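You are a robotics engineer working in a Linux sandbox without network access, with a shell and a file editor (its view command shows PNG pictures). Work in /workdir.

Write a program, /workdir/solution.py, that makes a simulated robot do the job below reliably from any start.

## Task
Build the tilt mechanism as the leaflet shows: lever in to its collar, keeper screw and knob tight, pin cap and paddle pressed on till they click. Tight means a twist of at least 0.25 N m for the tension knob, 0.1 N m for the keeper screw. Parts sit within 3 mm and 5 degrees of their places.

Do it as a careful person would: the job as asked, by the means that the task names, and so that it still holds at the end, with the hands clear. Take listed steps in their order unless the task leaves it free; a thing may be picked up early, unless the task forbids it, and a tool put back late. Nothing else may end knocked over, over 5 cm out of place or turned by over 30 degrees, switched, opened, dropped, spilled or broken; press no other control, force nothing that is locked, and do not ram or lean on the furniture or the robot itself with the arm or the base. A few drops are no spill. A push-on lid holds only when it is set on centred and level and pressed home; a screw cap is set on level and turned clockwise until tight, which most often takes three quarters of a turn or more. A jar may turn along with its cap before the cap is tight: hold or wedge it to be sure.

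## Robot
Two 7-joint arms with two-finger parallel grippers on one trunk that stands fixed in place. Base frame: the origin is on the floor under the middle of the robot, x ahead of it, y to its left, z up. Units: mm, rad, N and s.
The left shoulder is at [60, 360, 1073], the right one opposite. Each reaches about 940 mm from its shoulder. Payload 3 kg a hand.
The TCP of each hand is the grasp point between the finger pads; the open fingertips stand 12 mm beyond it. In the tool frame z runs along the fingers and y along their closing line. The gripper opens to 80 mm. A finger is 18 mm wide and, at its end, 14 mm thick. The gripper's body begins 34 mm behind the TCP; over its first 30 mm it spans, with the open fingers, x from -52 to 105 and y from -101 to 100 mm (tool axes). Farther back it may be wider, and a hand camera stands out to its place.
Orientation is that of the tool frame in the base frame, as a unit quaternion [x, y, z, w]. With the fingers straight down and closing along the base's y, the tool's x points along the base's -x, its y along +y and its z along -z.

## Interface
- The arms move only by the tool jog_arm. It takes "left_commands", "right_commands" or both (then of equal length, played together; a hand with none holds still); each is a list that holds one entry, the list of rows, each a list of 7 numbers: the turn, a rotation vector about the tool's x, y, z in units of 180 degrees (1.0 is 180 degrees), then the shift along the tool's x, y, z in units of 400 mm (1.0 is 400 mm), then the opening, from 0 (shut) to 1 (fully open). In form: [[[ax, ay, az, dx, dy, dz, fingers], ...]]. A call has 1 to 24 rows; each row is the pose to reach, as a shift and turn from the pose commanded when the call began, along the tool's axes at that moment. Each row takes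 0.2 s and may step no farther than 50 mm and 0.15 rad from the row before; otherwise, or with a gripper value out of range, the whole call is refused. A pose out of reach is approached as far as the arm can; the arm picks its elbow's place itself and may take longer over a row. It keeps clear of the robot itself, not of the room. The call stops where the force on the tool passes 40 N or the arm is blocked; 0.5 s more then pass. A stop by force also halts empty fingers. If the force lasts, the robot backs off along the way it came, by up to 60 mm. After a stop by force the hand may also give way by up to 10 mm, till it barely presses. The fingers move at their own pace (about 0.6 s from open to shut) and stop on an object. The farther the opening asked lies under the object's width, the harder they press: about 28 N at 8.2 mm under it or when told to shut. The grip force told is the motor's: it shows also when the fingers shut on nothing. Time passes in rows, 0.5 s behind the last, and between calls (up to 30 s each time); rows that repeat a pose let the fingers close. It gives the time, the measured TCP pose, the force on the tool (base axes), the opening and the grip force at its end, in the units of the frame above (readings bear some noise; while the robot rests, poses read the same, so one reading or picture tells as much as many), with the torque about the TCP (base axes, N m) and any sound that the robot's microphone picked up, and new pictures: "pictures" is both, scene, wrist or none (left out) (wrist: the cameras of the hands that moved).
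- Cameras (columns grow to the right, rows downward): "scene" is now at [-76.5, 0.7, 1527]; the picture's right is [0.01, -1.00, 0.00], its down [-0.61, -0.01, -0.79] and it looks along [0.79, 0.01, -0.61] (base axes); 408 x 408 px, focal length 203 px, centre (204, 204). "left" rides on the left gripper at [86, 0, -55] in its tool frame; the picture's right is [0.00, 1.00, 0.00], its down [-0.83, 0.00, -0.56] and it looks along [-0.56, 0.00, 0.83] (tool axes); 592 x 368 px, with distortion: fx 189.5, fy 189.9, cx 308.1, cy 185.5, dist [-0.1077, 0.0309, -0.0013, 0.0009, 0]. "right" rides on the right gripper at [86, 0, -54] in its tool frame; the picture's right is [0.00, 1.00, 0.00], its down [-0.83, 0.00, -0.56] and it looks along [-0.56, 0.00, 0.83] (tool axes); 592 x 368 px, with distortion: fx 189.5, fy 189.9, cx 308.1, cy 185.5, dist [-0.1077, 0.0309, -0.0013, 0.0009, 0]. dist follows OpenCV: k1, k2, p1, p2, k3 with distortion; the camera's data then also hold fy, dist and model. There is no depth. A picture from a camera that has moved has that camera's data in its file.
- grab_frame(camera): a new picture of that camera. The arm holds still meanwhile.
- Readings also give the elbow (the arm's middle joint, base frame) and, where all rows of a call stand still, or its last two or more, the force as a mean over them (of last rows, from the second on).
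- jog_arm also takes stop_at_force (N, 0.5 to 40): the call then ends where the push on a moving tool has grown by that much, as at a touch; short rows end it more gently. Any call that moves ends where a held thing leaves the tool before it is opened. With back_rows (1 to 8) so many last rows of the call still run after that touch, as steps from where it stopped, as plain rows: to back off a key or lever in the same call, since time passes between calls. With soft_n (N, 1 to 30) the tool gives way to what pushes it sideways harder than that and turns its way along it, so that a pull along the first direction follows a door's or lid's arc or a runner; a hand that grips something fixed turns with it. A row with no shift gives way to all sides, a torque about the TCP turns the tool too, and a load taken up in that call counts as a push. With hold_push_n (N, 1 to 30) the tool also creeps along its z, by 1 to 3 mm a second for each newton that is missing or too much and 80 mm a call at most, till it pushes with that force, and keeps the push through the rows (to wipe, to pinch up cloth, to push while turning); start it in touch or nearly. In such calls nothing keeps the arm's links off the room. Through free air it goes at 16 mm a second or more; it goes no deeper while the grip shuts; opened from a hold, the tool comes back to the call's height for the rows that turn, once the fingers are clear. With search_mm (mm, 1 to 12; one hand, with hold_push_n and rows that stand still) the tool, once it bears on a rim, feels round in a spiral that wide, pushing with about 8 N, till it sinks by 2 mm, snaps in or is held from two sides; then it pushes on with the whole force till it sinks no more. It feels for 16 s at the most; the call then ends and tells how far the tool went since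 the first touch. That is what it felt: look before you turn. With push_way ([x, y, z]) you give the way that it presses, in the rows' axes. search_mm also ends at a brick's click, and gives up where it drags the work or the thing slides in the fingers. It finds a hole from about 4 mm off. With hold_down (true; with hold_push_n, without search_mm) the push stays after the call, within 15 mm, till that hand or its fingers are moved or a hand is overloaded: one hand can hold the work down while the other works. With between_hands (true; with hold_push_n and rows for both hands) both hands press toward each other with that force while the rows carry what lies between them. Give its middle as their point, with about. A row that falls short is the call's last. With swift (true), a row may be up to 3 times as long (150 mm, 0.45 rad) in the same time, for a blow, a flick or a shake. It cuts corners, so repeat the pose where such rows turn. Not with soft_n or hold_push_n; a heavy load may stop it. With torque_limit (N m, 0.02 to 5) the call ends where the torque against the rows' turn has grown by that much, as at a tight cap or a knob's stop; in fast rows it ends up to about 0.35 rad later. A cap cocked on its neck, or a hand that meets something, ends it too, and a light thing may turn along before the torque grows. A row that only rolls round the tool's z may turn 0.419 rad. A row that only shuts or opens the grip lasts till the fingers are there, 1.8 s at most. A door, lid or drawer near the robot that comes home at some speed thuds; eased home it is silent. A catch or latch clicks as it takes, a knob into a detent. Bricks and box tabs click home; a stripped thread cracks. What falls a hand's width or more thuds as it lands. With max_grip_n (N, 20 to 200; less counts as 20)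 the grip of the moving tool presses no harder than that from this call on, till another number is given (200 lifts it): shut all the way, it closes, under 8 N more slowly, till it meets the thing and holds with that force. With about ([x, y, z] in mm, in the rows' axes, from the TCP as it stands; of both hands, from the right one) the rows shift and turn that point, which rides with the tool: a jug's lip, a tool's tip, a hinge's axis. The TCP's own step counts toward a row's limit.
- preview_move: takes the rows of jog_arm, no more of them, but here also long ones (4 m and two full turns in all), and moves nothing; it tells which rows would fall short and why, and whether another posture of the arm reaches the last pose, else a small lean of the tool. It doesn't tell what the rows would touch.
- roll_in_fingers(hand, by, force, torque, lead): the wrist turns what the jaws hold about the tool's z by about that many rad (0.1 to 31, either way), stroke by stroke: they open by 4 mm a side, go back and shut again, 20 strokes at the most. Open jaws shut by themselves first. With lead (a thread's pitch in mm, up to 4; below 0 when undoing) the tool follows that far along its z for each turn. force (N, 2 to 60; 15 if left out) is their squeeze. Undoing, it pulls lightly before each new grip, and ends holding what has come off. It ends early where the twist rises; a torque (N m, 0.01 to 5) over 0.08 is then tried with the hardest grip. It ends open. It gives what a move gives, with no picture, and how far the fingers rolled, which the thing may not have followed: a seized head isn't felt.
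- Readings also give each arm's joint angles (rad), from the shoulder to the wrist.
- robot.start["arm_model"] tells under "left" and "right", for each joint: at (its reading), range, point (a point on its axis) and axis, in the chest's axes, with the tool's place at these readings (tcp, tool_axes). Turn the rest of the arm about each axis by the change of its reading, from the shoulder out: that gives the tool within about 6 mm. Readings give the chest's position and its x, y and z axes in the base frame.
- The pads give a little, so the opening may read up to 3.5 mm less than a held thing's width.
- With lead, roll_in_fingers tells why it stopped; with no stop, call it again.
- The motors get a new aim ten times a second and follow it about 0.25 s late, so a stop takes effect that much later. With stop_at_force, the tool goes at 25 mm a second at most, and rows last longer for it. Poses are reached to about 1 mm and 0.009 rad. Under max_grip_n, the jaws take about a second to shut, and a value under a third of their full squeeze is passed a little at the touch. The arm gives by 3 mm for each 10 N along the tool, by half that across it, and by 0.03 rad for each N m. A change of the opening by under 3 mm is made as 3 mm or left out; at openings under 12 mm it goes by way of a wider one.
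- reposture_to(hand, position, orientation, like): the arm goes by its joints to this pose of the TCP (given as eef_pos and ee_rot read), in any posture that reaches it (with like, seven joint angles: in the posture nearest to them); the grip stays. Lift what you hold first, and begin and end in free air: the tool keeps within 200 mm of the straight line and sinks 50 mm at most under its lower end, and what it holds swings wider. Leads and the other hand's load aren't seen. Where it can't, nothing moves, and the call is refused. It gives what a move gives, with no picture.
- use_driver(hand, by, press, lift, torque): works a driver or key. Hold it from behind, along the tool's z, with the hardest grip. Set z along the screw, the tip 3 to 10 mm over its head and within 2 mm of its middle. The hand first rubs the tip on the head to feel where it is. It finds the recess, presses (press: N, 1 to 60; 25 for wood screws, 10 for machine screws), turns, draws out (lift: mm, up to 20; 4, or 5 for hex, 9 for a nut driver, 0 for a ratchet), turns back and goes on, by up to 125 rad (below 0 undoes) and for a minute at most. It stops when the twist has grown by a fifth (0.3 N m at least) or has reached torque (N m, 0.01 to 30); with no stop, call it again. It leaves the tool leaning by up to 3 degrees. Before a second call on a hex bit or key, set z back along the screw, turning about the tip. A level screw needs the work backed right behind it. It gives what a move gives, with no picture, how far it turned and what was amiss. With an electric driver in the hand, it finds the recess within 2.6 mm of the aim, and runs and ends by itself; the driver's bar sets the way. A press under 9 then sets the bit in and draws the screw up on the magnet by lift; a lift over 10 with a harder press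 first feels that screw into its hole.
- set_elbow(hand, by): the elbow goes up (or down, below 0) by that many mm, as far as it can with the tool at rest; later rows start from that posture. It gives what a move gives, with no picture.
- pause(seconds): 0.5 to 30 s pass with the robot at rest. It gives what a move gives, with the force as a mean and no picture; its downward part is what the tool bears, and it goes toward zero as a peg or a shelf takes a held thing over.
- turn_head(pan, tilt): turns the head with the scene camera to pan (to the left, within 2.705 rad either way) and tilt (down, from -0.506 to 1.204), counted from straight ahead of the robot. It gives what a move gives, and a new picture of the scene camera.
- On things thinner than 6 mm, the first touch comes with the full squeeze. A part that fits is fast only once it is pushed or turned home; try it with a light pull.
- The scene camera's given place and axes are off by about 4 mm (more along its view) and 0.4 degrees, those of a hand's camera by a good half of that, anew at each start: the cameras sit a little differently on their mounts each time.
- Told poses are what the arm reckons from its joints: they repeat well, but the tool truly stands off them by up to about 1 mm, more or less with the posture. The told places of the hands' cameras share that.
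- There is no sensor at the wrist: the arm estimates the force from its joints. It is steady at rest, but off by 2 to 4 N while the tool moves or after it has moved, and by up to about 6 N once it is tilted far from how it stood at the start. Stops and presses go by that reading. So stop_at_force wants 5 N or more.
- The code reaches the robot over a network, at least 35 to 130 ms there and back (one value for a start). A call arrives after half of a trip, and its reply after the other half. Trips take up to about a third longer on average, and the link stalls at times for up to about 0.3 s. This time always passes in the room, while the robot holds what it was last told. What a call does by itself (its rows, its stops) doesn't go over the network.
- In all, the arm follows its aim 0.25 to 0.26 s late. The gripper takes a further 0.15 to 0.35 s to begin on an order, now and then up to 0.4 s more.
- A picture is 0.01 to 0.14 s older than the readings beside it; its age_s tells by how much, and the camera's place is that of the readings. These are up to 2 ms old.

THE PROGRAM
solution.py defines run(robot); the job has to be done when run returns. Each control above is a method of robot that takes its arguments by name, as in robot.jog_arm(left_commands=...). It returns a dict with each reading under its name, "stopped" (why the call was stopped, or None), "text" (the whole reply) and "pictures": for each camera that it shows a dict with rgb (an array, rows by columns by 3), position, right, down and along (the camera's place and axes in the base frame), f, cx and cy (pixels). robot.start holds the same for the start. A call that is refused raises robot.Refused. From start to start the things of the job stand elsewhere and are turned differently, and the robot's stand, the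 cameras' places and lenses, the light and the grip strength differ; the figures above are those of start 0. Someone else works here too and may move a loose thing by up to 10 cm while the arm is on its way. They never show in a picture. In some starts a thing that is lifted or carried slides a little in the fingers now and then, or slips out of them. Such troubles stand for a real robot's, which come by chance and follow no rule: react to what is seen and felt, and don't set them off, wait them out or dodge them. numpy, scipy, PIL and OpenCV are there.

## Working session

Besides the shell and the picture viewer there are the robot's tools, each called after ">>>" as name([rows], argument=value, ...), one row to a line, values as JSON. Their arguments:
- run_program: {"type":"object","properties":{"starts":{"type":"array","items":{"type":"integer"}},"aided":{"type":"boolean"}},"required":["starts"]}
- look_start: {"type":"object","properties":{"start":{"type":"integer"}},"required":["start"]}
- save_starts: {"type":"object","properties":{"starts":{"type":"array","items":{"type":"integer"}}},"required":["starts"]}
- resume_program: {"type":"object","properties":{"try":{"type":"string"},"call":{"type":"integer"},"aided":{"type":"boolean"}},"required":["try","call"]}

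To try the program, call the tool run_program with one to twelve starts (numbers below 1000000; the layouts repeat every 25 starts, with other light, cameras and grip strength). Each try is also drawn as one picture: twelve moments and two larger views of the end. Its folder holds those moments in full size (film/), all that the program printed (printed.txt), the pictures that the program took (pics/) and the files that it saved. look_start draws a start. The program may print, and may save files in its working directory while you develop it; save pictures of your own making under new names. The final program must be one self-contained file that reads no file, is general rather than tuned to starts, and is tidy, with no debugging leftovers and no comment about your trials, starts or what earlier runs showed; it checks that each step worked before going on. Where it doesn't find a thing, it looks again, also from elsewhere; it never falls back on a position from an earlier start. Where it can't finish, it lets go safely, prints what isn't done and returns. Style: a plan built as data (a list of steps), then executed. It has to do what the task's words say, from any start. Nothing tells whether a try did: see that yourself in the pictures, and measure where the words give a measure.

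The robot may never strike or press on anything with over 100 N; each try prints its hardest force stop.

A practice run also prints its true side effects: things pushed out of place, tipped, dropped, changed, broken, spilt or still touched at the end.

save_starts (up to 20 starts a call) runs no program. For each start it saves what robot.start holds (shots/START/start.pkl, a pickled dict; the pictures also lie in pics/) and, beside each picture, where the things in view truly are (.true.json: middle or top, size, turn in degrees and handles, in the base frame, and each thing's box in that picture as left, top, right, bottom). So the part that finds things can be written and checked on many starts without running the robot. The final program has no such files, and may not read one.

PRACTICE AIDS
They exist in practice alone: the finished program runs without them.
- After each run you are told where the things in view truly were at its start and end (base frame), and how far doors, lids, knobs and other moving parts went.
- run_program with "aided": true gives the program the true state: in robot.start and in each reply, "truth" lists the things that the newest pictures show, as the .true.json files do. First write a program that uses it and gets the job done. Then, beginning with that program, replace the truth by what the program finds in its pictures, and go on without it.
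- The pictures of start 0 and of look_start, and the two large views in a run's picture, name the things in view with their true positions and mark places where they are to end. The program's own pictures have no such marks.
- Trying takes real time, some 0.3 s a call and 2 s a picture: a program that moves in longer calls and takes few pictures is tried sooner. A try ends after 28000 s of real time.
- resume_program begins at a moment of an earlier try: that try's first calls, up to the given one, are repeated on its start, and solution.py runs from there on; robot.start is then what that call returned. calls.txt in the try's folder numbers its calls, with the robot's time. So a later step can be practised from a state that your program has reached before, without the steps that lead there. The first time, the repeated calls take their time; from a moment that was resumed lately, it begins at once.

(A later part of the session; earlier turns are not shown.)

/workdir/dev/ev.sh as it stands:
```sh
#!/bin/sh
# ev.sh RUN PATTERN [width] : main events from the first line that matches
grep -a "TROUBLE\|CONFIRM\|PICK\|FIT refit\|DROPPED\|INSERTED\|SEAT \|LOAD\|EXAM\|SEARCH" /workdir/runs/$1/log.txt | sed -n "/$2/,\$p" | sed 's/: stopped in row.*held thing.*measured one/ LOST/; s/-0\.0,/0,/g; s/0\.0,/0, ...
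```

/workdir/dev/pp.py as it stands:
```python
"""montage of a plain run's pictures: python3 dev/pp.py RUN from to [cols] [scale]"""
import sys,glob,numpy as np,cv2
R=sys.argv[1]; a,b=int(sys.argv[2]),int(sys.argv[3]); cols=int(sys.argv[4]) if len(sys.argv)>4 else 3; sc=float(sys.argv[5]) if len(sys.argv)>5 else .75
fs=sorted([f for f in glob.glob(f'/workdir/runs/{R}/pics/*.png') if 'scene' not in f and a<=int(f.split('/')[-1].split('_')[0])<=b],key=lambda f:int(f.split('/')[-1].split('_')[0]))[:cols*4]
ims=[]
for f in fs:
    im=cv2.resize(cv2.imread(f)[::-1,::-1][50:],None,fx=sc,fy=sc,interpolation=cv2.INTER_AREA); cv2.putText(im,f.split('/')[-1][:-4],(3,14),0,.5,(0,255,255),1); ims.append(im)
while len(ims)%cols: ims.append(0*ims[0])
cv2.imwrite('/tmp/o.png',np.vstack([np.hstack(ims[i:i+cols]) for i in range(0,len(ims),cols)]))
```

```bash
cd /workdir; sh dev/ev.sh 063_start108 . 170 | head -70; grep -a "MOUNT" runs/063_start108/log.txt | cut -c1-200
```

```text
 20 19.1 SEARCH plate 0.22 err[-11.7,2.5,-0.8] dyaw -0.6 tilt 0 | 0.05 err[76.8,-10,0.2] dyaw -177.6 tilt 0
 20 19.1 SEARCH gas lift 0.46 err[1.4,0.8,-0.5] tilt 90
 20 19.1 SEARCH housing 0.39 err[3.7,3.4,-2.0] dyaw -0.1 tilt 0 | 0.23 err[-62.5,3.4,-1.1] dyaw 180.0 tilt 0 | 0.12 err[44.0,-160.6,0.7] dyaw 89.8 tilt 0
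 20 19.1 SEARCH screwdriver 0.57 err[1.0,0.2,-5.1] tilt 0 | 0.16 err[0,111.1,-5.2] tilt 0
 20 19.1 SEARCH paddle 0.61 err[0.4,1.3,-0.4] tilt 90 | 0.24 err[15.9,-18.2,-0.3] tilt 90 | 0.23 err[-3.5,-25.1,-0.3] tilt 90
 20 19.1 SEARCH lever 0.83 err[-0.6,0.7,-0.5] tilt 90
 20 19.1 SEARCH pin 0.31 err[3.8,2.2,-0.4] tilt 90 | 0.17 err[99.4,-251.9,-7.8] tilt 90 | 0.17 err[295.9,-250.5,-7.7] tilt 90
 20 19.1 SEARCH washer 0.43 err[85.1,-39.9,-6.6] tilt 0 | 0.40 err[3.5,1.7,-0.0] tilt 0 | 0.17 err[-22.2,-226.2,-6.6] tilt 0
 20 19.1 SEARCH stop 0.54 err[1.2,3.5,-0.4] tilt 0 STALE
 20 19.1 SEARCH cap 0.48 err[0.7,0.7,0.5] tilt 0
 20 19.1 SEARCH keeper 0.55 err[0.6,0.7,-0.2] dyaw 0.1 tilt 0 | 0.22 err[33.3,468.1,0.3] dyaw 92.7 tilt 0 | 0.18 err[58.5,821.5,-0.4] dyaw -109.7 tilt 0
 20 19.1 SEARCH sleeve 0.45 err[3.7,2.6,0.3] tilt 0 | 0.20 err[128.7,15.2,7.0] tilt 0 | 0.13 err[145.1,36.6,0.0] tilt 0
 20 19.1 SEARCH spring 0.20 err[-76.5,149.7,-5.4] tilt 0 | 0.19 err[-54.4,165.2,0.7] tilt 0 | 0.15 err[-109.3,-304.5,-3.0] tilt 0
 20 19.1 SEARCH knob 0.33 err[3.9,2.2,-2.2] tilt 0 | 0.14 err[-5.6,-445.5,0.0] tilt 0 | 0.12 err[-31.7,-440.2,-0.1] tilt 0
 20 19.1 SEARCH screw 0.35 err[-1.5,-0.3,0.2] tilt 75 | 0.29 err[-110,26.7,3.8] tilt 75 | 0.25 err[-187.5,783.7,3.8] tilt 75
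 20 19.1 SEARCH plate 0.22 err[-11.7,2.5,-0.8] dyaw -0.6 tilt 0 | 0.05 err[76.8,-10,0.2] dyaw -177.6 tilt 0
 20 19.1 SEARCH pin 0.31 err[3.8,2.2,-0.4] tilt 90 | 0.13 err[163.0,132.9,-10.7] tilt 90 | 0.09 err[136.3,137.6,-16.8] tilt 90
 20 19.1 SEARCH spring 0.20 err[-76.5,149.7,-5.4] tilt 0 | 0.19 err[-54.4,165.2,0.7] tilt 0
 20 19.1 SEARCH knob 0.11 err[33.0,29.0,-5.2] tilt 0 | 0.09 err[8.9,11.8,-2.4] tilt 0 | 0.04 err[-2.7,33.0,-10.2] tilt 0
 24 51.5 SEARCH knob 0.07 err[36.7,19.9,-1.6] tilt 0 | 0.05 err[9.7,7.7,3.8] tilt 0 | 0.05 err[76.6,-155.7,0.1] tilt 0
 28 61.7 SEARCH knob 0.04 err[35.8,3.3,6.3] tilt 0 | 0.04 err[11.3,5.8,5.1] tilt 0 | 0.02 err[-2.2,20.3,-11.0] tilt 0
 32 68.1 SEARCH knob 0.11 err[-9.0,3.5,2.9] tilt 0 | 0.11 err[24.4,23.6,-1.3] tilt 0 | 0.02 err[16.2,-7.4,7.7] tilt 0
 36 75.3 SEARCH knob 0.08 err[77.3,-153.9,5.8] tilt 0 | 0.05 err[96.5,-147.3,0.0] tilt 0 | 0.01 err[157.5,-246.0,-0.5] tilt 0
 40 82.6 SEARCH knob 0.03 err[-200.3,-230.9,-3.3] tilt 0 | 0.02 err[-202.8,-136.6,-3.3] tilt 0 | 0.02 err[-202.7,-170.7,-3.3] tilt 0
 45 91.5 SEARCH knob 0.01 err[28.8,83.7,-9.0] tilt 0 | 0.01 err[46.3,71.2,-9.0] tilt 0 | 0.01 err[62.7,105.1,-9.0] tilt 0
 49 97.4 SEARCH knob 0.02 err[-32.7,44.2,-3.3] tilt 0 | 0.00 err[-45.5,199.0,-9.0] tilt 0 | 0.00 err[-217.7,128.7,-9.0] tilt 0
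 53 105.9 SEARCH knob 0.03 err[86.5,-473.7,23.7] tilt 0 | 0.02 err[1.4,-260.7,-0.0] tilt 0 | 0.01 err[-72.4,-260.5,0.0] tilt 0
 57 112.6 SEARCH knob 0.03 err[-203.3,-404.6,-9.0] tilt 0 | 0.02 err[-25.8,-264.5,-0.0] tilt 0 | 0.01 err[-124.4,-271.2,-0.0] tilt 0
 61 118.9 SEARCH knob 0.02 err[-57.2,-651.2,0.1] tilt 0 | 0.02 err[-60,-626.6,-0.0] tilt 0 | 0.01 err[-57.8,-590.9,0.0] tilt 0
 65 125.4 SEARCH knob 0.05 err[-194.0,-490.6,-3.3] tilt 0 | 0.00 err[-217.8,-462.7,-9.0] tilt 0 | 0.00 err[-215.1,-589.7,-9.0] tilt 0
 70 137.8 SEARCH knob 0.03 err[72.6,-743.9,0.0] tilt 0 | 0.02 err[-46.4,-807.8,0.0] tilt 0 | 0.02 err[19.2,-839.6,-0.0] tilt 0
 74 144.6 SEARCH knob 0.05 err[-183.2,-837.4,-10.0] tilt 0 | 0.05 err[-203.5,-828.2,-3.3] tilt 0 | 0.02 err[-107.9,-723.1,-0.0] tilt 0
 78 152.2 SEARCH knob 0.04 err[37.0,-1007.3,-8.9] tilt 0 | 0.03 err[56.7,-892.2,-9.9] tilt 0 | 0.01 err[158.3,-1011.8,-9.0] tilt 0
 82 158.3 SEARCH knob 0.04 err[-162.8,-1008.0,-9.0] tilt 0 | 0.02 err[-58.7,-1005.1,-9.0] tilt 0 | 0.02 err[-79.3,-1000.9,-3.3] tilt 0
 82 158.3 TROUBLE the knob is not to be found survey>locate
 87 168.2 EXAM plate sup 0.16 n 1775 err[-11.0,4.3,-0.2] dyaw -0.7 tilt 0
 87 168.2 SEARCH plate 0.20 err[-2.4,4.5,0.3] dyaw -2.9 tilt 0 | 0.05 err[82.3,-15.1,0.0] dyaw 175.2 tilt 0
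 87 168.2 CONFIRM plate False z 
 91 175.0 SEARCH plate 0.11 err[-14.1,3.7,-0.1] dyaw 1.2 tilt 0
 95 181.0 SEARCH plate 0.12 err[-7.0,1.9,-0.2] dyaw 0.4 tilt 0 | 0.03 err[80.9,0.4,0.2] dyaw 0.2 tilt 0
 99 187.1 SEARCH plate 0.12 err[-1.3,2.1,-0.1] dyaw -5.5 tilt 0 | 0.05 err[-23.1,20.2,0.0] dyaw -127.6 tilt 0 | 0.03 err[32.0,16.4,-0.3] dyaw -74.2 tilt 0
 103 193.5 SEARCH plate 0.07 err[-35.7,-9.8,0.2] dyaw -171.6 tilt 0 | 0.03 err[45.7,14.1,0.0] dyaw 8.5 tilt 0 | 0.03 err[50.6,-8.6,0.1] dyaw -179.1 tilt 0
 107 199.3 SEARCH plate 0.09 err[-36.8,-8.5,0.1] dyaw -172.5 tilt 0
 111 206.7 SEARCH plate 0.06 err[-12.9,47.6,0.1] dyaw 166.3 tilt 0 | 0.04 err[61.9,5.2,0.0] dyaw -36.5 tilt 0 | 0.03 err[59.5,56.9,-0.0] dyaw -142.0 tilt 0
 115 212.9 SEARCH plate 0.44 err[-4.6,3.9,-0.0] dyaw -1.1 tilt 0 | 0.26 err[-43.2,4.5,0.0] dyaw -179.9 tilt 0 | 0.09 err[39.2,3.2,0.2] dyaw -180.0 tilt 0
 119 219.5 EXAM plate sup 0.22 n 1770 err[-0.7,4.0,-0.6] dyaw -0.6 tilt 0
 119 219.5 SEARCH plate 0.20 err[-0.4,4.0,-0.2] dyaw -2.5 tilt 0 | 0.04 err[-95.1,-1.7,0.1] dyaw 173.6 tilt 0
 119 219.5 CONFIRM plate True err[-0.7,4.0,0.0] dyaw -0.6 tilt 0 z [0,0,1.0]
 119 219.5 PICK plate left grip 0 w 66 lean 0 cost -0.1 to [706.7,155.4,749.0]
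 122 223.7 FIT refit plate shots [122] sup 0.25 n 705 moved [0.4,1.6,-0.0] turned [0.1,0,-0.3] err[-0.3,5.6,-0.0] dyaw -0.9 tilt 0
 126 231.9 TROUBLE the plate did not stay in the left hand bring_plate>fetch>pick>pick
 133 241.8 EXAM plate sup 0.27 n 1770 err[2.4,3.1,-0.3] dyaw 0.1 tilt 0
 133 241.8 SEARCH plate 0.25 err[1.8,4.2,-0.5] dyaw -1.0 tilt 0 | 0.04 err[-92.7,1.6,-0.2] dyaw 174.5 tilt 0
 133 241.8 CONFIRM plate True err[2.4,3.1,0.0] dyaw 0.1 tilt 0 z [0,0,1.0]
 133 241.8 PICK plate left grip 0 w 66 lean 0 cost -0.1 to [706.7,155.4,749.0]
 136 246.1 FIT refit plate shots [136] sup 0.20 n 705 moved [1.1,1.2,-0.0] turned [0,0,-0.2] err[3.5,4.3,-0.0] dyaw -0.1 tilt 0
 142 260.4 LOAD plate moved [0.1,-0.2,-0.1] err[3.4,-0.8,-0.0] dyaw -0.3 tilt 0
 170 317.4 SEARCH plate 0.25 err[0.4,0.2,0.8] dyaw -0.1 tilt 0 | 0.06 err[91.1,-18.4,0.1] dyaw -4.3 tilt 0 | 0.06 err[-86.6,13.9,0.4] dyaw 3.4 tilt 0
 175 329.8 EXAM stop sup 0.31 n 139 err[1.3,2.3,-0.1] tilt 0
 175 329.8 SEARCH stop 0.31 err[1.2,2.3,-0.1] tilt 0
 177 336.6 EXAM stop sup 0.24 n 212 err[1.4,2.3,-0.2] tilt 0
 177 336.6 EXAM stop sup 0.30 n 211 err[0.6,2.5,1.3] tilt 0
 177 336.6 CONFIRM stop True err[0.6,2.5,1.3] tilt 0 z [-0.32,-0.01,0.95]
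 177 336.6 PICK stop left grip 0 w 22 lean 19 cost 1.5 to [723.9,630.3,740.0]
 180 348.0 FIT refit stop shots [180] sup 0.08 n 73 moved [-0.8,-1.3,0.0] turned [0,0,0.0] err[-0.2,1.2,1.3] tilt 0
 180 348.0 TROUBLE the stop is no longer where it was mount>bring>fetch>pick>pick
 188 362.7 EXAM stop sup 0.39 n 144 err[0.5,2.7,1.4] tilt 0
 188 362.7 SEARCH stop 0.30 err[-1.6,3.3,0.0] tilt 0
 190 368.2 EXAM stop sup 0.29 n 210 err[0.5,2.7,1.4] tilt 0
 190 368.2 CONFIRM stop True err[0.5,2.7,1.4] tilt 0 z [-0.32,0.01,0.95]
  10   10.0   MOUNT left [1.26, 1.66, -3.59, -0.08, 0.16, 0.23] 
  20   19.1   MOUNT right [0.79, 1.57, 2.68, 0.04, 0.11, 0.07] 
 157  289.2   MOUNT right [0.08, 1.25, 2.83, -0.17, 0.44, -0.04] err[0.8, 0.8, -0.1] dyaw 0.0 tilt 0
 170  317.4   MOUNT left [1.28, 2.04, -3.57, 0.12, 0.18, 0.22] err[0.8, 0.7, -0.1] dyaw -0.3 tilt 0
```

```bash
cd /workdir; cat src/c_camera2.py src/b_models.py; cat dev/ls.py
```

```text
# ---------------------------------------------------------------- finding things

CELL = 2.5


def ramp(value, low, high):
    return np.clip((value - low) / (high - low), 0, 1)


def cells(low, high):
    return np.stack(np.meshgrid(np.arange(low[0], high[0], CELL), np.arange(low[1], high[1], CELL), indexing="ij"), -1)


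def beyond(board, points):
    """How far the points lie outside the board's outline."""
    return (np.abs(apply(inv(board), points)[..., :2]) - (175, 450)).max(-1)


def floor(board, points, margin=0):
    """The height of the board or the table under the points."""
    return np.where(beyond(board, points) < margin, BOARD, TABLE)


def gleam(shot, pose, moves):
    """How much brighter the head of a lying screw shows than what is next to it, for each move in the picture."""
    if abs(pose[2, 2]) > 0.9:
        return 5
    spots = np.array([(-4.8, 0, 13.2), (-2.3, 0, 9), (-2, 4.2, 13.4), (-2, -4.2, 13.4)])
    tones = shot.sample(shot.tone, shot.project(apply(frame(pose[:3, 2], pose[:3, 3]), spots)) + moves)
    return 10 * np.tanh(3 * (tones[..., 0] - tones[..., 1:].max(-1)))


class Evidence:
    """The colours in some shots, leaving out the pixels that known things explain."""

    def __init__(self, shots, board=None, blockers=()):
        self.shots, self.board, self.blockers, self.layers = shots, board, blockers, {}

    def colours(self, shot, colour):
        """For each pixel how much it looks like the colour, measured against the board's wood, and if it counts."""
        height, width = shot.rgb.shape[:2]
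        spread = lambda values: cv2.resize(np.float32(values).reshape(height // 4, width // 4), (width, height))
        eye, rays = shot.camera[:3, 3], shot.rays(np.mgrid[1.5:width:4, 1.5:height:4].T.reshape(-1, 2))
        counts = shot.sees(eye + 1000 * rays, () if colour == "orange" else self.blockers, 3)  # nothing but the cap is orange
        red, green, blue = np.moveaxis(np.log((shot.smooth + 10) / (shot.hand.wood + 10)), 2, 0)
        if colour == "wood":
            return np.dstack([ramp(red - blue, -0.3, -0.15) * ramp(green, -0.9, -0.6), spread(counts) ** 2])
        behind = eye + rays * (TABLE - eye[2]) / np.minimum(rays[:, 2:], -0.01)
        table = spread((apply(inv(self.board), behind)[:, :2] > (-218, -595)).all(1)) * (blue - red < 0.75)
        behind = eye + rays * (BOARD - eye[2]) / np.minimum(rays[:, 2:], -0.01)
        bare = np.uint8(np.where((table > 0.5) | (colour == "speck"), shot.rgb[..., 2], shot.hand.wood[2]))
        around = np.log((cv2.medianBlur(bare, 17 if colour == "speck" else 125) + 10.0) / (shot.hand.wood[2] + 10))
        on_board, hue = spread(beyond(self.board, behind)) < -3, blue - red
        table_hue = np.median(np.r_[hue[(table > 0.5) & ~on_board & (hue > 0.3)], 0.48])
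        unlike_table = np.maximum(ramp(table_hue - hue, 0.04, 0.1), ramp(around - blue, 0.1, 0.3)) * ramp(hue, 0.14, 0.24)
        grey = np.maximum(ramp(hue, 0.05, 0.22) * on_board, cv2.morphologyEx(np.float32(unlike_table), cv2.MORPH_OPEN, None))
        plain = ramp(green - red, -0.3, -0.1)
        like = {"grey": np.maximum(grey, ramp(-green, 0.6, 1)) * plain,
                "dark": np.maximum(grey * ramp(-green, 0, 0.3), ramp(-green, 0.5, 0.9)) * plain,
                "speck": np.maximum(grey * on_board, ramp(np.abs(around - blue), 0.05, 0.25)) * ramp(green - red, -0.08, -0.02),
                "red": ramp(red + blue - 2 * green, 0.3, 0.6),
                "orange": ramp(red - blue, 0.25, 0.55) * ramp(green - blue, 0, 0.15)}[colour]
        return np.dstack([like, spread(counts) ** 2 * table])

    def agreement(self, colour, points):
        """How much the shots agree that the points have the colour; near shots count most."""
        if colour not in self.layers:
            self.layers[colour] = [np.float32(self.colours(shot, colour)) for shot in self.shots]
        total = weights = 0
        for shot, layers in zip(self.shots, self.layers[colour]):
            values = shot.sample(layers, shot.project(points))
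            weight = values[..., 1] * (300 / np.maximum(norm(points - shot.camera[:3, 3]), 200)) ** 3
            total, weights = total + weight * values[..., 0], weights + weight
        return np.float32(total / (weights + 0.15))

    def painted(self, name, pose):
        """How well the inside of a part at this pose has the part's colours."""
        shares = []
        for colour, low, high in PARTS[name].paints:
            points = SHAPES[name].between(low, high)
            shares.append(self.agreement(colour, apply(pose, 0.8 * points + 0.2 * points.mean(0))).mean())
        return np.mean(shares)

    def candidates(self, name, rest, ground, count):
        """The likeliest poses of a part that rests in the given way somewhere on the ground."""
        shape = SHAPES[name]
        radius = (norm(apply(rest, shape.corners)[:, :2]).max() // CELL + 4) * CELL
        around = cells((-radius, -radius), (radius + 1, radius + 1))
        headings = np.zeros(1) if PARTS[name].spin < 180 and abs(rest[2, 2]) > 0.99 else np.arange(0, 360, 7.5 if radius > 70 else 20)
        slices = []
        for colour, low, high in PARTS[name].paints:
            heights = apply(rest, shape.between(low, high))[:, 2]
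            for share in (0.03, 0.48, 0.95) if np.ptp(heights) > 12 and abs(rest[2, 2]) > 0.9 else (0.48,):
                height = heights.min() + share * np.ptp(heights)
                points = np.dstack([around, around[..., :1] * 0 + height]).reshape(-1, 3)
                slices.append((self.agreement(colour, ground + height * Z) ** 2, points, low, high))
        scores = np.zeros((len(headings), *ground.shape[:2]), np.float32)
        for score, yaw in zip(scores, headings):
            local = [(apply(inv(turn(Z, yaw) @ rest), points), low, high) for _, points, low, high in slices]
            away = np.array([np.max([shape.distance(p), low - p[:, 2], p[:, 2] - high], 0) for p, low, high in local])
            inside, halo = away < 0.3, (away > 2) & (away < 7)
            kernels = np.float32(inside / inside.sum() - 0.7 * halo / halo.sum()).reshape(-1, *around.shape[:2])
            matches = [cv2.filter2D(seen, -1, kernel, borderType=cv2.BORDER_CONSTANT) for (seen, *_), kernel in zip(slices, kernels)]
            score += np.sum(matches, 0) + 8 * (len(PARTS[name].paints) > 1) * np.min(matches, 0)  # both colours have to show
        index = np.indices(scores.shape, sparse=True)
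        for _ in range(count):
            k, i, j = np.unravel_index(scores.argmax(), scores.shape)
            yield shift(ground[i, j]) @ turn(Z, headings[k]) @ rest
            alike = np.abs((headings - headings[k] + 180) % 360 - 180) < 50
            scores[alike[index[0]] & (np.hypot(index[1] - i, index[2] - j) * CELL < max(0.55 * radius, 10))] = -9

    def weigh(self, name, found, least=0):
        """Lets a fit's support count the part's colours too; at the table's front edge or the leaflet it shows only these."""
        between = np.interp(apply(inv(self.board) @ found.pose, SHAPES[name].middle)[0], (-212, -204, 180, 190), (0, 1, 1, 0))
        found.support *= max(ramp(self.painted(name, found.pose), -0.1, 0.6), least) * ramp(found.count, 0, 30) * between
        return found

    def overlap(self, name, pose):
        """How deep a part at this pose would reach into the known things."""
        points = apply(pose, SHAPES[name].cloud)
        return -min(shape.distance(apply(inv(at), points)).min() for shape, at in self.blockers)

    def nearest(self, point, count):
        return sorted(self.shots, key=lambda s: norm(s.camera[:3, 3] - point) + 999 * ~s.sees(point[None], self.blockers)[0])[:count]

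    def scan_screw(self, centre, radius, poses):
        """The screw is too small and shiny to be drawn onto its edges, so its poses are tried all around the centre."""
        ground = centre + np.moveaxis(np.mgrid[-radius:radius + 1, -radius:radius + 1, :1], 0, -1)[:, :, 0]
        ground[..., 2] = floor(self.board, ground)
        origin, shots = ground.mean((0, 1)), self.nearest(centre, 3)
        scores = np.zeros((len(poses), *ground.shape[:2]), np.float32)
        for shot in shots:
            moves = (shot.project(ground + 4 * Z) - shot.project(origin + 4 * Z))[:, :, None]
            for score, pose in zip(scores, shift(origin) @ poses):
                own = np.float32(shot.along_edges(SHAPES["screw"], pose, moves) + gleam(shot, pose, moves))
                score += cv2.GaussianBlur(own + cv2.dilate(own, None), (0, 0), 0.6) / 2 / len(shots)
        k, i, j = np.unravel_index(scores.argmax(), scores.shape)
        best = shift(ground[i, j]) @ poses[k]
        room = min(shape.distance(apply(inv(pose), ground[i, j][None] + 4 * Z))[0] for shape, pose in self.blockers)
        return Fit(best, scores.max() / 60 * ramp(self.painted("screw", best), 0, 0.25) * ramp(room, -20, 14), 0)

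    def refit(self, name, pose):
        """Fits a part that should be very near the pose."""
        middle = apply(pose, SHAPES[name].middle)
        if name == "screw":
            return self.scan_screw(middle, 3, [grounded(name, shift(-middle) @ pose, 0)])
        return self.weigh(name, fit(SHAPES[name], pose, self.shots, (2, 2, 0.1, 0.1, 0.1, 2), blockers=self.blockers), 0.3)

    def examine(self, name, pose):
        """Fits a part near the pose; at the board's edge it may lean."""
        shape, middle = SHAPES[name], apply(pose, SHAPES[name].middle)
        if name == "screw":
            lying = [turn(Z, yaw) @ resting(name, *PARTS[name].rests[0]) for yaw in range(0, 360, 15)]
            return self.scan_screw(middle, 8, lying + [resting(name, *INVERTED)])
        outside = beyond(self.board, apply(pose, shape.corners))
        poses, slack = [pose], (4, 4, 0.5, 0.3, 0.3, 8)
        if outside.min() < 2 and outside.max() > -2 and shape.size.max() < 100:
            out = unit([beyond(self.board, middle + axis) - beyond(self.board, middle) for axis in np.eye(3)])
            edge = (middle - out * beyond(self.board, middle)) * (1, 1, 0) + BOARD * Z
            poses.append(about(grounded(name, pose, BOARD), edge, turn(np.cross(Z, out), 19)))
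            slack = (4, 4, 3, 8, 8, 8)
        reaches = (6, 4, 3, 2, 1.5) if shape.size.max() > 30 else (3, 2, 1.5, 1.5)
        fits = [fit(shape, pose, self.nearest(middle, 4), slack, reaches, self.blockers) for pose in poses]
        return self.weigh(name, max(fits, key=lambda f: f.support))

    def loosen(self, name, pose):
        """Fits a part that may lean, perch or have slid: tries from poses scattered around the best one so far."""
        shape, chance, best = SHAPES[name], np.random.default_rng(0), Fit(pose, 0, 0)
        spread = np.r_[2 + shape.size / 12, [min(400 / shape.size.max(), 12)] * 3]
        for _ in range(90):
            centre = best.pose @ shift(shape.middle)
            start = centre @ twist(chance.normal(0, spread) * (chance.random(6) < 0.45) * bool(best.support)) @ inv(centre) @ best.pose
            found = self.weigh(name, fit(shape, start, self.shots, (4, 4, 4, 8, 8, 8), blockers=self.blockers))
            corners = apply(found.pose, shape.corners)
            if found.support > best.support and (corners[:, 2] - floor(self.board, corners, -2)).min() > -2.5:
                best = found
        return replace(best, support=0.7 * best.support)

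    def improve(self, name, fits):
        """The fits, best first; if none is good, with what loosening makes of the best two."""
        fits = ranked(fits)
        return fits if fits[0].support > 0.36 else ranked(fits + [self.loosen(name, found.pose) for found in fits[:2]])

    def ground(self, xy):
        """The points on the table, the board or the plate's deck at these places."""
        points = np.dstack([xy, floor(self.board, np.dstack([xy, xy[..., :1]]))])
        for pose in (pose for shape, pose in self.blockers if shape is SHAPES["plate"]):
            inside = lambda z: SHAPES["plate"].distance(apply(inv(pose), points + z * Z).reshape(-1, 3)).reshape(xy.shape[:2]) < 0
            points[..., 2] += 18 * inside(9) + 2.8 * inside(19.4)
        return points

    def search(self, name, centre, radius):
        """The best places of a part within the radius of the centre, best first; a fallen part needs more support."""
        part, (x, y) = PARTS[name], self.board[:2, 3]
        low, high = np.maximum(centre[:2] - radius, (x - 225, y - 580)), np.minimum(centre[:2] + radius, (x + 195, y + 800))
        ground = self.ground(cells(np.minimum(low, high - 20), np.maximum(high, low + 20)))
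        fits = [] if part.cradle is None else [self.examine(name, self.board @ part.cradle)]
        if not fits or fits[0].support < 0.4:
            for rest in part.rests:
                fallen = rest != part.rests[0] and name != "screw"
                if not fallen or max(found.support for found in fits) < 0.33:
                    poses = self.candidates(name, resting(name, *rest), ground, 12 if name == "screw" else 6)
                    for found in [self.examine(name, pose) for pose in poses]:
                        found.support *= (0.75 if fallen else 1) * (0.5 if self.overlap(name, found.pose) > 3.5 else 1)
                        fits.append(found)
        return ranked(fits)


def ranked(fits):
    return sorted(fits, key=lambda found: -found.support)


def find_ring(shot, face, bright, dark):
    """Looks on a face, within 3 mm of its origin, for a bright and a dark circle of these radii: the contrast and the centre."""
    spots = np.moveaxis(np.mgrid[-3:3.1:0.25, -3:3.1:0.25, :1], 0, -1).reshape(-1, 1, 3)
    circle = np.array([turn(Z, degrees)[:3, 0] for degrees in range(0, 360, 15)])
    tones = [shot.sample(shot.tone, shot.project(apply(face, spots + radius * circle))) for radius in (bright, dark)]
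    contrast = np.sort(tones[0] - tones[1])[:, :len(circle) // 2].mean(1)
    return contrast.max(), spots[contrast.argmax(), 0]


def find_tip(shot, length):
    """The tip of the held screwdriver in the tool's frame, or None: the dark spot in which its shiny shaft ends."""
    tone = shot.smooth.mean(2)
    dark = cv2.GaussianBlur(np.log((cv2.medianBlur(np.uint8(tone), 15) + np.float32(15.5)) / (tone + 15)), (0, 0), 0.6)
    tips = np.array(list(itertools.product(np.arange(-25, 25, 0.25), np.arange(-15, 15, 0.25), [length])))
    at = lambda share, side=0: shot.sample(dark, shot.project(apply(shot.tool, tips * share + side * Y)), cv2.INTER_CUBIC)
    shaft = np.mean([np.minimum(at(share), 0.08) for share in np.arange(0.7, 0.96, 0.03)], 0)
    merit = at(0.99) + shaft - np.maximum(at(1.06), 0) - (at(0.99, 4.5) + at(0.99, -4.5)) / 2
    return tips[merit.argmax()] if merit.max() > 0.17 else None


def find_board(shots):
    xy = cells((450, -750), (1070, 850))
    ground = np.dstack([xy, np.full(xy.shape[:2], BOARD)])
    wood = Evidence(shots).agreement("wood", ground)
    best = cv2.blur(wood, (int(900 / CELL), int(350 / CELL)), borderType=cv2.BORDER_CONSTANT).argmax()
    pose = shift(ground.reshape(-1, 3)[best])
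    return fit(SHAPES["board"], pose, shots, (8, 8, 0, 0, 0, 2), (8, 6, 4, 3, 2, 1.5), axes=pose)


def plate_shape():
    """x runs toward the stud, y to the side of the pin's head, z up from the foot."""
    s = Shape(4).box((-125, 125), (-88, 88), (0, 18)).box((-112.5, 112.5), (-58.4, 45.1), (18, 20.8), edges=False)
    half = [(83.7, 45.1), (83.7, 80.3), (112.5, 80.3), (112.5, -80.3), (83.7, -80.3), (83.7, -58.4)]
    s.loop([(x, y, 20.5) for x, y in half + [(-x, y) for x, y in half[::-1]]])
    for side in (1, -1):
        s.prism([(-98.2, 20.5), (39.7, 20.5), (39.7, 32), (21.7, 65), (-62.5, 65), (-98.2, 28)],
                *sorted((30.2 * side, 33 * side)), axes=(0, 2, 1))
        for y in (30.2 * side, 33 * side):
            s.ring((PIVOT[0], y, PIVOT[1]), Y, 4.6).ring((LEVER_HOLE[0], y, LEVER_HOLE[1]), Y, 4.3)
        s.ring((98.4, 67.2 * side, 23), Z, 6.6).ring((-98.4, 67.2 * side, 23), Z, 6.6)
    s.rod(20.5, 31.3, 3.1, at=(PEG, 0)).rod(20.5, 82, 3.8, at=(STUD, 0))
    for y in ((-57.6, -54.2), (-36.8, -33.3)):
        s.box((-87.3, -63.4), y, (55.7, 58))
    return s.box((-87.3, -63.4), (-57.6, -33.3), (20.5, 55.7)).ring((*SCREW_HOLE, 55.7), Z, 2.7)


def housing_shape():
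    s = Shape(3).box((-75, 8.4), (-28.8, 28.8), (0, 50.7)).box((8.4, 74.8), (-24.4, 24.4), (0, 3.6))
    s.rod(50.7, 77.2, 19.5, at=(SOCKET, 0)).ring((SOCKET, 0, 77.2), Z, 15.2).ring((51.2, 0, 5.5), Z, 10.3)
    for y in (-28.8, 28.8):
        s.ring((-9.4, y, 22.3), Y, 4.3).ring((-61.5, y, 31), Y, 4.3)
    return s


def keeper_shape():
    s = Shape(2).box((-26.2, -0.9), (-7.6, 7.6), (18, 40.3)).box((-0.9, 25.9), (-7.6, 7.6), (18, 20.5))
    s.box((-26.2, -18.5), (-7.6, 7.6), (0, 18)).box((-9.2, -0.9), (-7.6, 7.6), (0, 18))
    return s.ring((15.9, 0, 20.5), Z, 3)


def paddle_shape():
    outline = [(-9, 24), (9, 24), (21.3, 41), (21.3, 70.5), (15, 77), (-15, 77), (-21.3, 70.5), (-21.3, 41)]
    return Shape(3).prism(outline, -7.7, 7.7, axes=(1, 2, 0)).rod(0, 24, 7.5)


def gripper_shape(opening):
    """In the tool's frame; all but the fingers is drawn a little too large."""
    s = Shape().prism([(-21, -32), (21, -32), (34, -72), (34, -122), (-34, -122), (-34, -72)], -106, 106, (0, 2, 1), False)
    for side in (1, -1):
        y = lambda d: side * (opening / 2 + d)
        s.box((-9.2, 9.2), sorted((y(0), y(14))), (-5, 12.4), False)
        s.prism([(y(8), -5), (y(14), -5), (y(26), -24), (y(26), -34), (y(10), -34)], -10.5, 10.5, (1, 2, 0), False)
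    s.box((-55, -25), (-27, 27), (-86, -34), False).box((20, 78), (-83, -20), (-150, -103), False)
    s.prism([(73, -56), (93, -42), (117, -66), (100, -86), (30, -104), (30, -83)], -22, 22, (0, 2, 1), False)
    return s.rod(-290, -100, 50, edges=False)


def board_shape():
    """The parts board with its cradles and its label; z is 0 on its top."""
    s = Shape(10).loop([(-175, -450, 0), (175, -450, 0), (175, 450, 0), (-175, 450, 0)])
    for x, half, places, top in ((-134, 10, (295, 340), 15), (-139, 10, (-110, -270), 15),
                                 (-78, 21, (-155,), 30), (-78, 31, (-248, -316), 30)):
        for y in places:
            s.box((x - half, x + half), (y - 6, y + 6), (0, top), False)
    s.box((-155, -125), (-405, -375), (0, 16), False).rod(0, 7, 10, at=(-5, 325), edges=False)
    return s.box((-174, -154), (314, 444), (-2, -1), False)


def surroundings_shape():
    """The room that the leaflet and the cloth take up behind the board."""
    s = Shape().prism([(190, -9), (400, -9), (400, 300), (365, 300)], -340, 340, (0, 2, 1), False)
    return s.box((60, 300), (480, 700), (-9, 80), False)


def pad_marks(opening):
    """The edges between the dark pads and the fingers, as the hand's own camera sees them."""
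    s = Shape(1.5)
    for side in (1, -1):
        inner, outer = side * (opening / 2 + 2), side * (opening / 2 + 9)
        s.line((9.6, inner, 8), (9.6, outer, 8)).line((9.6, outer, 7), (9.6, outer, -4.8))
        s.line((8.6, outer, -5.85), (-8.6, outer, -5.85)).line((-9.6, outer - side, -5.85), (-9.6, inner + side, -5.85))
    return s


# Places on the plate and in the housing.
PEG, STUD, SOCKET = -20.3, 65.4, -35.5
PIVOT, LEVER_HOLE, SCREW_HOLE = (5.8, 43), (-46.2, 52), (-75.3, -45.5)

# Round parts have their z along their axis and their origin at the end that goes in first.
SHAPES = {
    "board": board_shape(),
    "surroundings": surroundings_shape(),
    "plate": plate_shape(),
    "stop": Shape(2).rod(0, 14, 11).ring((0, 0, 14), Z, 4.3),
    "housing": housing_shape(),
    "pin": Shape(2).turned((0, 2.3), (4, 3.9), (78, 3.9), (78, 7.9), (91.5, 7.9)),
    "cap": Shape(1.5).turned((0, 8.4), (15.2, 8.4), (16.7, 7)),
    "spring": Shape(2.5).rod(0, 39.2, 17).ring((0, 0, 39.2), Z, 13.1),
    "sleeve": Shape(3).rod(0, 37, 23).ring((0, 0, 37), Z, 18.5),
    "washer": Shape(2).rod(0, 4.8, 17.1).ring((0, 0, 4.8), Z, 5.3),
    "knob": Shape(3).turned((0, 16), (4, 16), (4, 24.3), (9, 26.7), (37, 26.7), (42, 24.3)),
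    "lever": Shape(3).turned((0, 2.4), (5, 3.8), (74, 3.8), (74, 8.7), (77.3, 8.7), (77.3, 3.8), (220, 3.8)),
    "keeper": keeper_shape(),
    "screw": Shape(1).turned((0, 2.35), (11.7, 2.35), (11.7, 4.8), (14.5, 4.8), (15.6, 3.7)),
    "paddle": paddle_shape(),
    "gas lift": Shape(4).turned((0, 12), (25, 13.9), (85, 13.9), (85, 24.4), (200, 24.4)),
    "screwdriver": Shape(3).turned((0, 1.2), (4, 2.3), (103.5, 2.3), (103.5, 10.3), (107.5, 12.7), (126.5, 12.5), (152, 16),
                                   (195.5, 16.8), (204, 10)).ring((0, 0, 126.5), Z, 12.6).ring((0, 0, 191.5), Z, 16.8),
}

SHAPES["screwdriver"].corners[:, 0] *= 0.8  # its handle is flatter than it is wide

SEATS = {
    "stop": shift(PEG, 0, 21),
    "housing": shift(14.8, 0, 21),
    "pin": frame(Y, (PIVOT[0], -45, PIVOT[1])),
    "cap": frame(-Y, (PIVOT[0], -33.3, PIVOT[1])),
    "spring": shift(STUD, 0, 25),
    "sleeve": shift(STUD, 0, 25),
    "washer": shift(STUD, 0, 65),
    "knob": shift(STUD, 0, 70),
    "lever": frame(-Y, (LEVER_HOLE[0], 41, LEVER_HOLE[1])),
    "keeper": shift(SCREW_HOLE[0] + 15.9, SCREW_HOLE[1], 37.7) @ turn(Z, 180),
    "screw": shift(*SCREW_HOLE, 46.5),
    "paddle": frame(-Y, (LEVER_HOLE[0], -157.3, LEVER_HOLE[1])),
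    "gas lift": shift(14.8 + SOCKET, 0, 72),
}

BOARD, TABLE = 749.0, 740.0
WORK = shift(-55, 55, 0) @ turn(Z, -10)  # here the plate has all its feet on the board, and both hands reach all round it
"""exec(open('dev/ls.py').read()): L(run,call) -> Shot with .truth .state ; bench_at(run,call)"""
exec(open('/workdir/dev/base.py').read())
from PIL import Image
class FH:
    shapes={}; shape=Hand.shape
def L(run,call):
    d=pickle.load(open(f'/workdir/runs/{run}/shots/{call:04d}.pkl','rb'))
    hs=d['state']['hands'][d['hand']=='right']; h=FH(); h.name=d['hand']
    for k,v in hs.items(): setattr(h,k,v)
    pic=dict(d['pic']); pic['rgb']=cv2.imdecode(pic['rgb'],1)
    s=Shot(pic,h); s.truth,s.fresh,s.state,s.no=d['truth'],d['fresh'],d['state'],call
    return s
def calls(run): return [int(f[-8:-4]) for f in sorted(glob.glob(f'/workdir/runs/{run}/shots/*.pkl'))]
def bench_at(run,call=None,step=None):
    class Rb: start=pickle.load(open(f'/workdir/runs/{run}/start.pkl','rb'))
    B=Bench(Rb); s=L(run,call).state if call else pickle.load(open(f'/workdir/runs/{run}/state{step:02d}.pkl','rb'))
    B.poses,B.mounted,B.missing,B.homes=s["poses"],s["mounted"],s.get("missing",{}),s.get("homes",{})
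    for h,d in zip(B.hands,s['hands']):
        for k in('mount','wood','held','barred','aim','asked','lens','pose','joints','opening'): setattr(h,k,d[k])
        h.grip=d['grip'] and Grip(**d['grip'])
    return B
def TC(s,n): return np.array(s.truth[n]['centre'],float)
exec(open('/workdir/dev/offshot.py').read().split('def overlay')[1].join(['def overlay','']))
_bench_at=bench_at
def bench_at(*a,**k):
    B=_bench_at(*a,**k)
    for n,p in B.poses.items(): B.poses[n]=rigid(p[:3,:3],p[:3,3])
    for n,p in B.mounted.items(): B.mounted[n]=rigid(p[:3,:3],p[:3,3])
    return B
```

```bash
cd /workdir; python3 dev/pp.py 063_start108 0 12 3 0.75; cp /tmp/o.png /tmp/o1.png; ls runs/063_start108/pics | head -8; cat runs/063_start108/pics/001_*.json | head -40; sed -n 1,200p src/c_camera.py
```

```text
000_left.json
000_left.png
000_right.json
000_right.png
000_scene.json
000_scene.png
001_left.json
001_left.png
{"position": [528.0, 290.7, 1155.7], "right": [0.002, 1.0, 0.0015], "down": [0.827, -0.0024, 0.5623], "along": [0.5623, 0.0002, -0.827], "f": 189.5, "cx": 308.1, "cy": 185.5, "fy": 189.9, "dist": [-0.1077, 0.0309, -0.0013, 0.0009, 0], "model": "radial", "age_s": 0.11}

# ---------------------------------------------------------------- pictures and edge fitting

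def camera_pose(picture):
    return rigid(np.column_stack([picture["right"], picture["down"], picture["along"]]), picture["position"])


class Shot:
    """One picture of a hand's camera, with where it was taken from."""

    def __init__(self, picture, hand):
        self.rgb = np.asarray(picture["rgb"], np.float32)
        self.smooth = cv2.GaussianBlur(self.rgb, (0, 0), 0.6)
        self.focal = np.array([picture["f"], picture["fy"]])
        self.centre = np.array([picture["cx"], picture["cy"]])
        self.dist = np.array(picture["dist"], float)
        self.told, self.hand, self.tool, self.opening = camera_pose(picture), hand, hand.pose, hand.opening
        self.blockers = [(hand.shape(), hand.pose)]

    @property
    def camera(self):
        return self.told @ twist(self.hand.mount)

    @cached_property
    def tone(self):
        return cv2.GaussianBlur(np.log(self.rgb.mean(2) + 15), (0, 0), 1)

    @cached_property
    def grain(self):
        """The cosine and sine of twice the direction of the short edges, fading where they are faint."""
        x, y = (cv2.Sobel(np.log(self.smooth + 15), -1, *order, scale=1 / 8) for order in ((1, 0), (0, 1)))
        grain = np.dstack([(y * y - x * x).mean(2), -2 * (x * y).mean(2)]) / ((x * x + y * y).mean(2, keepdims=True) + 0.03 ** 2)
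        half = np.arctan2(grain[..., 1], grain[..., 0]) / 2
        pixels, along = np.indices(half.shape[::-1]).T, np.dstack([np.cos(half), np.sin(half)])
        goes_on = np.min([(self.sample(grain, pixels + k * along) * unit(grain)).sum(2) for k in (-15, 15)], 0)
        return np.float32(grain * ramp(goes_on, 0.3, 0.1)[..., None])

    def _distort(self, x, y):
        k1, k2, p1, p2, k3 = self.dist
        r2 = np.minimum(x * x + y * y, 5)
        k = 1 + r2 * (k1 + r2 * (k2 + r2 * k3))
        return np.stack([x * k + 2 * p1 * x * y + p2 * (r2 + 2 * x * x), y * k + p1 * (r2 + 2 * y * y) + 2 * p2 * x * y], -1)

    def project(self, points):
        c = apply(inv(self.camera), points)
        depth = np.maximum(c[..., 2], 1e-3)
        return self._distort(c[..., 0] / depth, c[..., 1] / depth) * self.focal + self.centre

    def rays(self, pixels):
        goal = (np.asarray(pixels, float) - self.centre) / self.focal
        xy = goal.copy()
        for _ in range(12):
            xy += goal - self._distort(xy[..., 0], xy[..., 1])
        return unit(np.concatenate([xy, np.ones_like(xy[..., :1])], -1) @ self.camera[:3, :3].T)

    def sees(self, points, blockers=(), margin=1.2):
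        """Which points lie inside the picture and behind none of the blockers."""
        u, v = self.project(points).T
        seen = (u > 4) & (v > 4) & (u < self.rgb.shape[1] - 5) & (v < self.rgb.shape[0] - 5)
        eye = self.camera[:3, 3]
        for shape, pose in [*self.blockers, *blockers]:
            if seen.any():
                back = inv(pose)
                solids = shape if shape is not self.blockers[0][0] else shape.front
                seen[seen] = ~solids.hides(apply(back, points[seen]), apply(back, eye), margin)
        return seen

    def sample(self, image, pixels, method=cv2.INTER_LINEAR):
        grid = np.asarray(pixels, np.float32).reshape(-1, 2)
        rows = -(-len(grid) // 4096)
        padded = np.resize(grid, (rows, min(len(grid), 4096), 2))
        values = cv2.remap(image, padded[..., 0], padded[..., 1], method, borderMode=cv2.BORDER_REPLICATE)
        return values.reshape(-1, *image.shape[2:])[:len(grid)].reshape(*np.shape(pixels)[:-1], *image.shape[2:])

    def outline(self, shape, pose, blockers=(), everything=False):
        """The model's visible edge points, their pixels and the edges' normals in the picture."""
        points, tangents = shape.edges(apply(inv(pose), self.camera[:3, 3]))
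        points, tangents = apply(pose, points), tangents @ pose[:3, :3].T
        if not everything:
            seen = self.sees(points, blockers)
            points, tangents = points[seen], tangents[seen]
        pixels = self.project(points)
        along = unit(self.project(points + 0.1 * tangents) - pixels)
        return points, pixels, along[:, ::-1] * (-1, 1)

    def along_edges(self, shape, pose, moves):
        """How many of the model's edge points have an edge of their direction, for each move in the picture."""
        eye = apply(inv(pose), self.camera[:3, 3])
        points, tangents = shape.edges(eye)
        pixels = self.project(apply(pose, points))
        x, y = unit(self.project(apply(pose, points + 0.1 * tangents)) - pixels).T
        wanted = np.c_[x * x - y * y, 2 * x * y] * norm(np.cross(tangents, unit(eye)))[:, None]
        return (self.sample(self.grain, pixels + moves) * wanted).sum((-1, -2))

    def match(self, shape, pose, reach, blockers=(), everything=False):
        """Looks across each model edge for the picture's edge.

        Returns the points, the pixels that each moves across its edge per mm, the edge's offset and its weight.
        """
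        points, pixels, normals = self.outline(shape, pose, blockers, everything)
        if not len(points):
            return points, points, np.zeros(0), np.zeros(0)
        steps = np.arange(-reach - 1, reach + 1.01, 0.5)
        across = pixels[:, None] + normals[:, None] * steps[:, None]
        along = (normals[:, ::-1] * (1, -1))[:, None]
        profile = sum(self.sample(self.smooth, across + k * along, cv2.INTER_CUBIC) for k in (-1, 0, 1)) / 3
        slope, steps = norm(profile[:, 2:] - profile[:, :-2]), steps[1:-1]
        middle = slope[:, 1:-1]
        peaks = (middle > slope[:, :-2]) & (middle >= slope[:, 2:])
        merit = peaks * np.sqrt(middle) * np.exp(-0.85 * (steps[1:-1] / reach) ** 2)
        i, j = np.arange(len(points)), merit.argmax(1) + 1
        a, b, c = slope[i, j - 1], slope[i, j], slope[i, j + 1]
        offsets = steps[j] + np.clip(0.25 * (a - c) / np.minimum(a - 2 * b + c, -1e-6), -0.5, 0.5)
        gains = np.stack([((self.project(points + 0.1 * axis) - pixels) * normals).sum(1) * 10 for axis in np.eye(3)], 1)
        return points, gains, offsets, np.clip((b - 5) / 20, 0, 1) * peaks.any(1)


def leverage(points, gains, axes):
    """Pixels per mm of shift and per degree of turn about the axes of a pose."""
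    turning = np.cross(points - axes[:3, 3], gains) * np.pi / 180
    return np.hstack([gains @ axes[:3, :3], turning @ axes[:3, :3]])


def robust_step(jacobian, offsets, weights, slack, so_far, reach):
    """A least-squares step that disregards outliers and is drawn back by the slack."""
    prior, step = 1 / np.maximum(np.asarray(slack, float), 1e-4) ** 2, np.zeros(len(slack))
    for width in (0.6, 0.4, 0.3, 0.25, 0.25):
        w = weights / (1 + ((offsets - jacobian @ step) / (max(reach, 1.6) * width)) ** 2) ** 2
        step = np.linalg.solve(jacobian.T @ (jacobian * w[:, None]) + np.diag(prior), jacobian.T @ (w * offsets) - prior * so_far)
    return step


@dataclass
class Fit:
    pose: np.ndarray
    support: float  # the share of the visible edge that the pictures confirm
    count: int


def fit(shape, pose, shots, slack, reaches=(4, 3, 2, 1.5), blockers=(), axes=None):
    """Moves a model onto its edges in the shots. slack: how far it may shift along and turn about the axes."""
    axes = shift(apply(pose, shape.corners.mean(0))) if axes is None else axes
    delta, now = np.zeros(6), pose
    for reach in reaches:
        points, gains, offsets, weights = map(np.concatenate, zip(*(s.match(shape, now, reach, blockers) for s in shots)))
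        jacobian = leverage(points, gains, axes @ shift(delta[:3]))
        step = robust_step(jacobian, offsets, weights, slack, delta, reach)
        delta = delta + step
        now = axes @ twist(delta) @ inv(axes) @ pose
    support = (weights * np.exp(-((offsets - jacobian @ step) / 0.7) ** 2)).sum() / max(len(weights), 1)
    return Fit(rigid(now[:3, :3], now[:3, 3]), support, len(weights))


def find_pads(hand, shots):
    """A first value of how the camera sits on its mount, from where the dark pads show."""
    grid = np.arange(-5, 5.1, 0.5)
    trials = np.array([(x, y, z) for z in np.arange(-4.5, 4.6, 1.5) for x in grid for y in grid])
    merit = np.zeros(len(trials))
    hand.mount = np.zeros(6)
    for shot in shots:
        points, pixels, normals = shot.outline(pad_marks(shot.opening), shot.tool, everything=True)
        middles = np.outer(np.sign(apply(inv(shot.tool), points)[:, 1]), (0, shot.opening / 2 + 4, 0)) + Z
        normals = normals * np.sign(((pixels - shot.project(apply(shot.tool, middles))) * normals).sum(1))[:, None]
        moved = shot.project(points - (trials @ shot.camera[:3, :3].T)[:, None])
        merit += np.tanh(2 * (shot.sample(shot.tone, moved + normals) - shot.sample(shot.tone, moved - normals))).mean(1)
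    hand.mount[:3] = trials[merit.argmax()]


def calibrate(hand, shots, plate=None):
    """Refines the camera's mount from the pads and, if given, from the plate, whose refined pose is returned."""
    slack, delta = np.array([2, 2, 2, 0.25, 0.25, 0.25, 5, 5, 5, 0.05, 0.05, 2]), np.zeros(6)
    for reach in (2.5, 2, 1.5, 1.5):
        blocks = []
        for shot in shots:
            points, gains, offsets, weights = shot.match(pad_marks(shot.opening), shot.tool, reach, everything=True)
            blocks.append((np.c_[-leverage(points, gains, shot.camera), 0 * gains, 0 * gains], offsets, weights * 8 / len(shots)))
            if plate is not None:
                now = plate @ twist(delta)
                points, gains, offsets, weights = shot.match(SHAPES["plate"], now, reach)
                blocks.append((np.c_[-leverage(points, gains, shot.camera), leverage(points, gains, now)], offsets, weights * 0.3))
        step = robust_step(*map(np.concatenate, zip(*blocks)), slack, np.r_[hand.mount, delta], reach)
        hand.mount, delta = hand.mount + step[:6], delta + step[6:]
    return None if plate is None else plate @ twist(delta)
```

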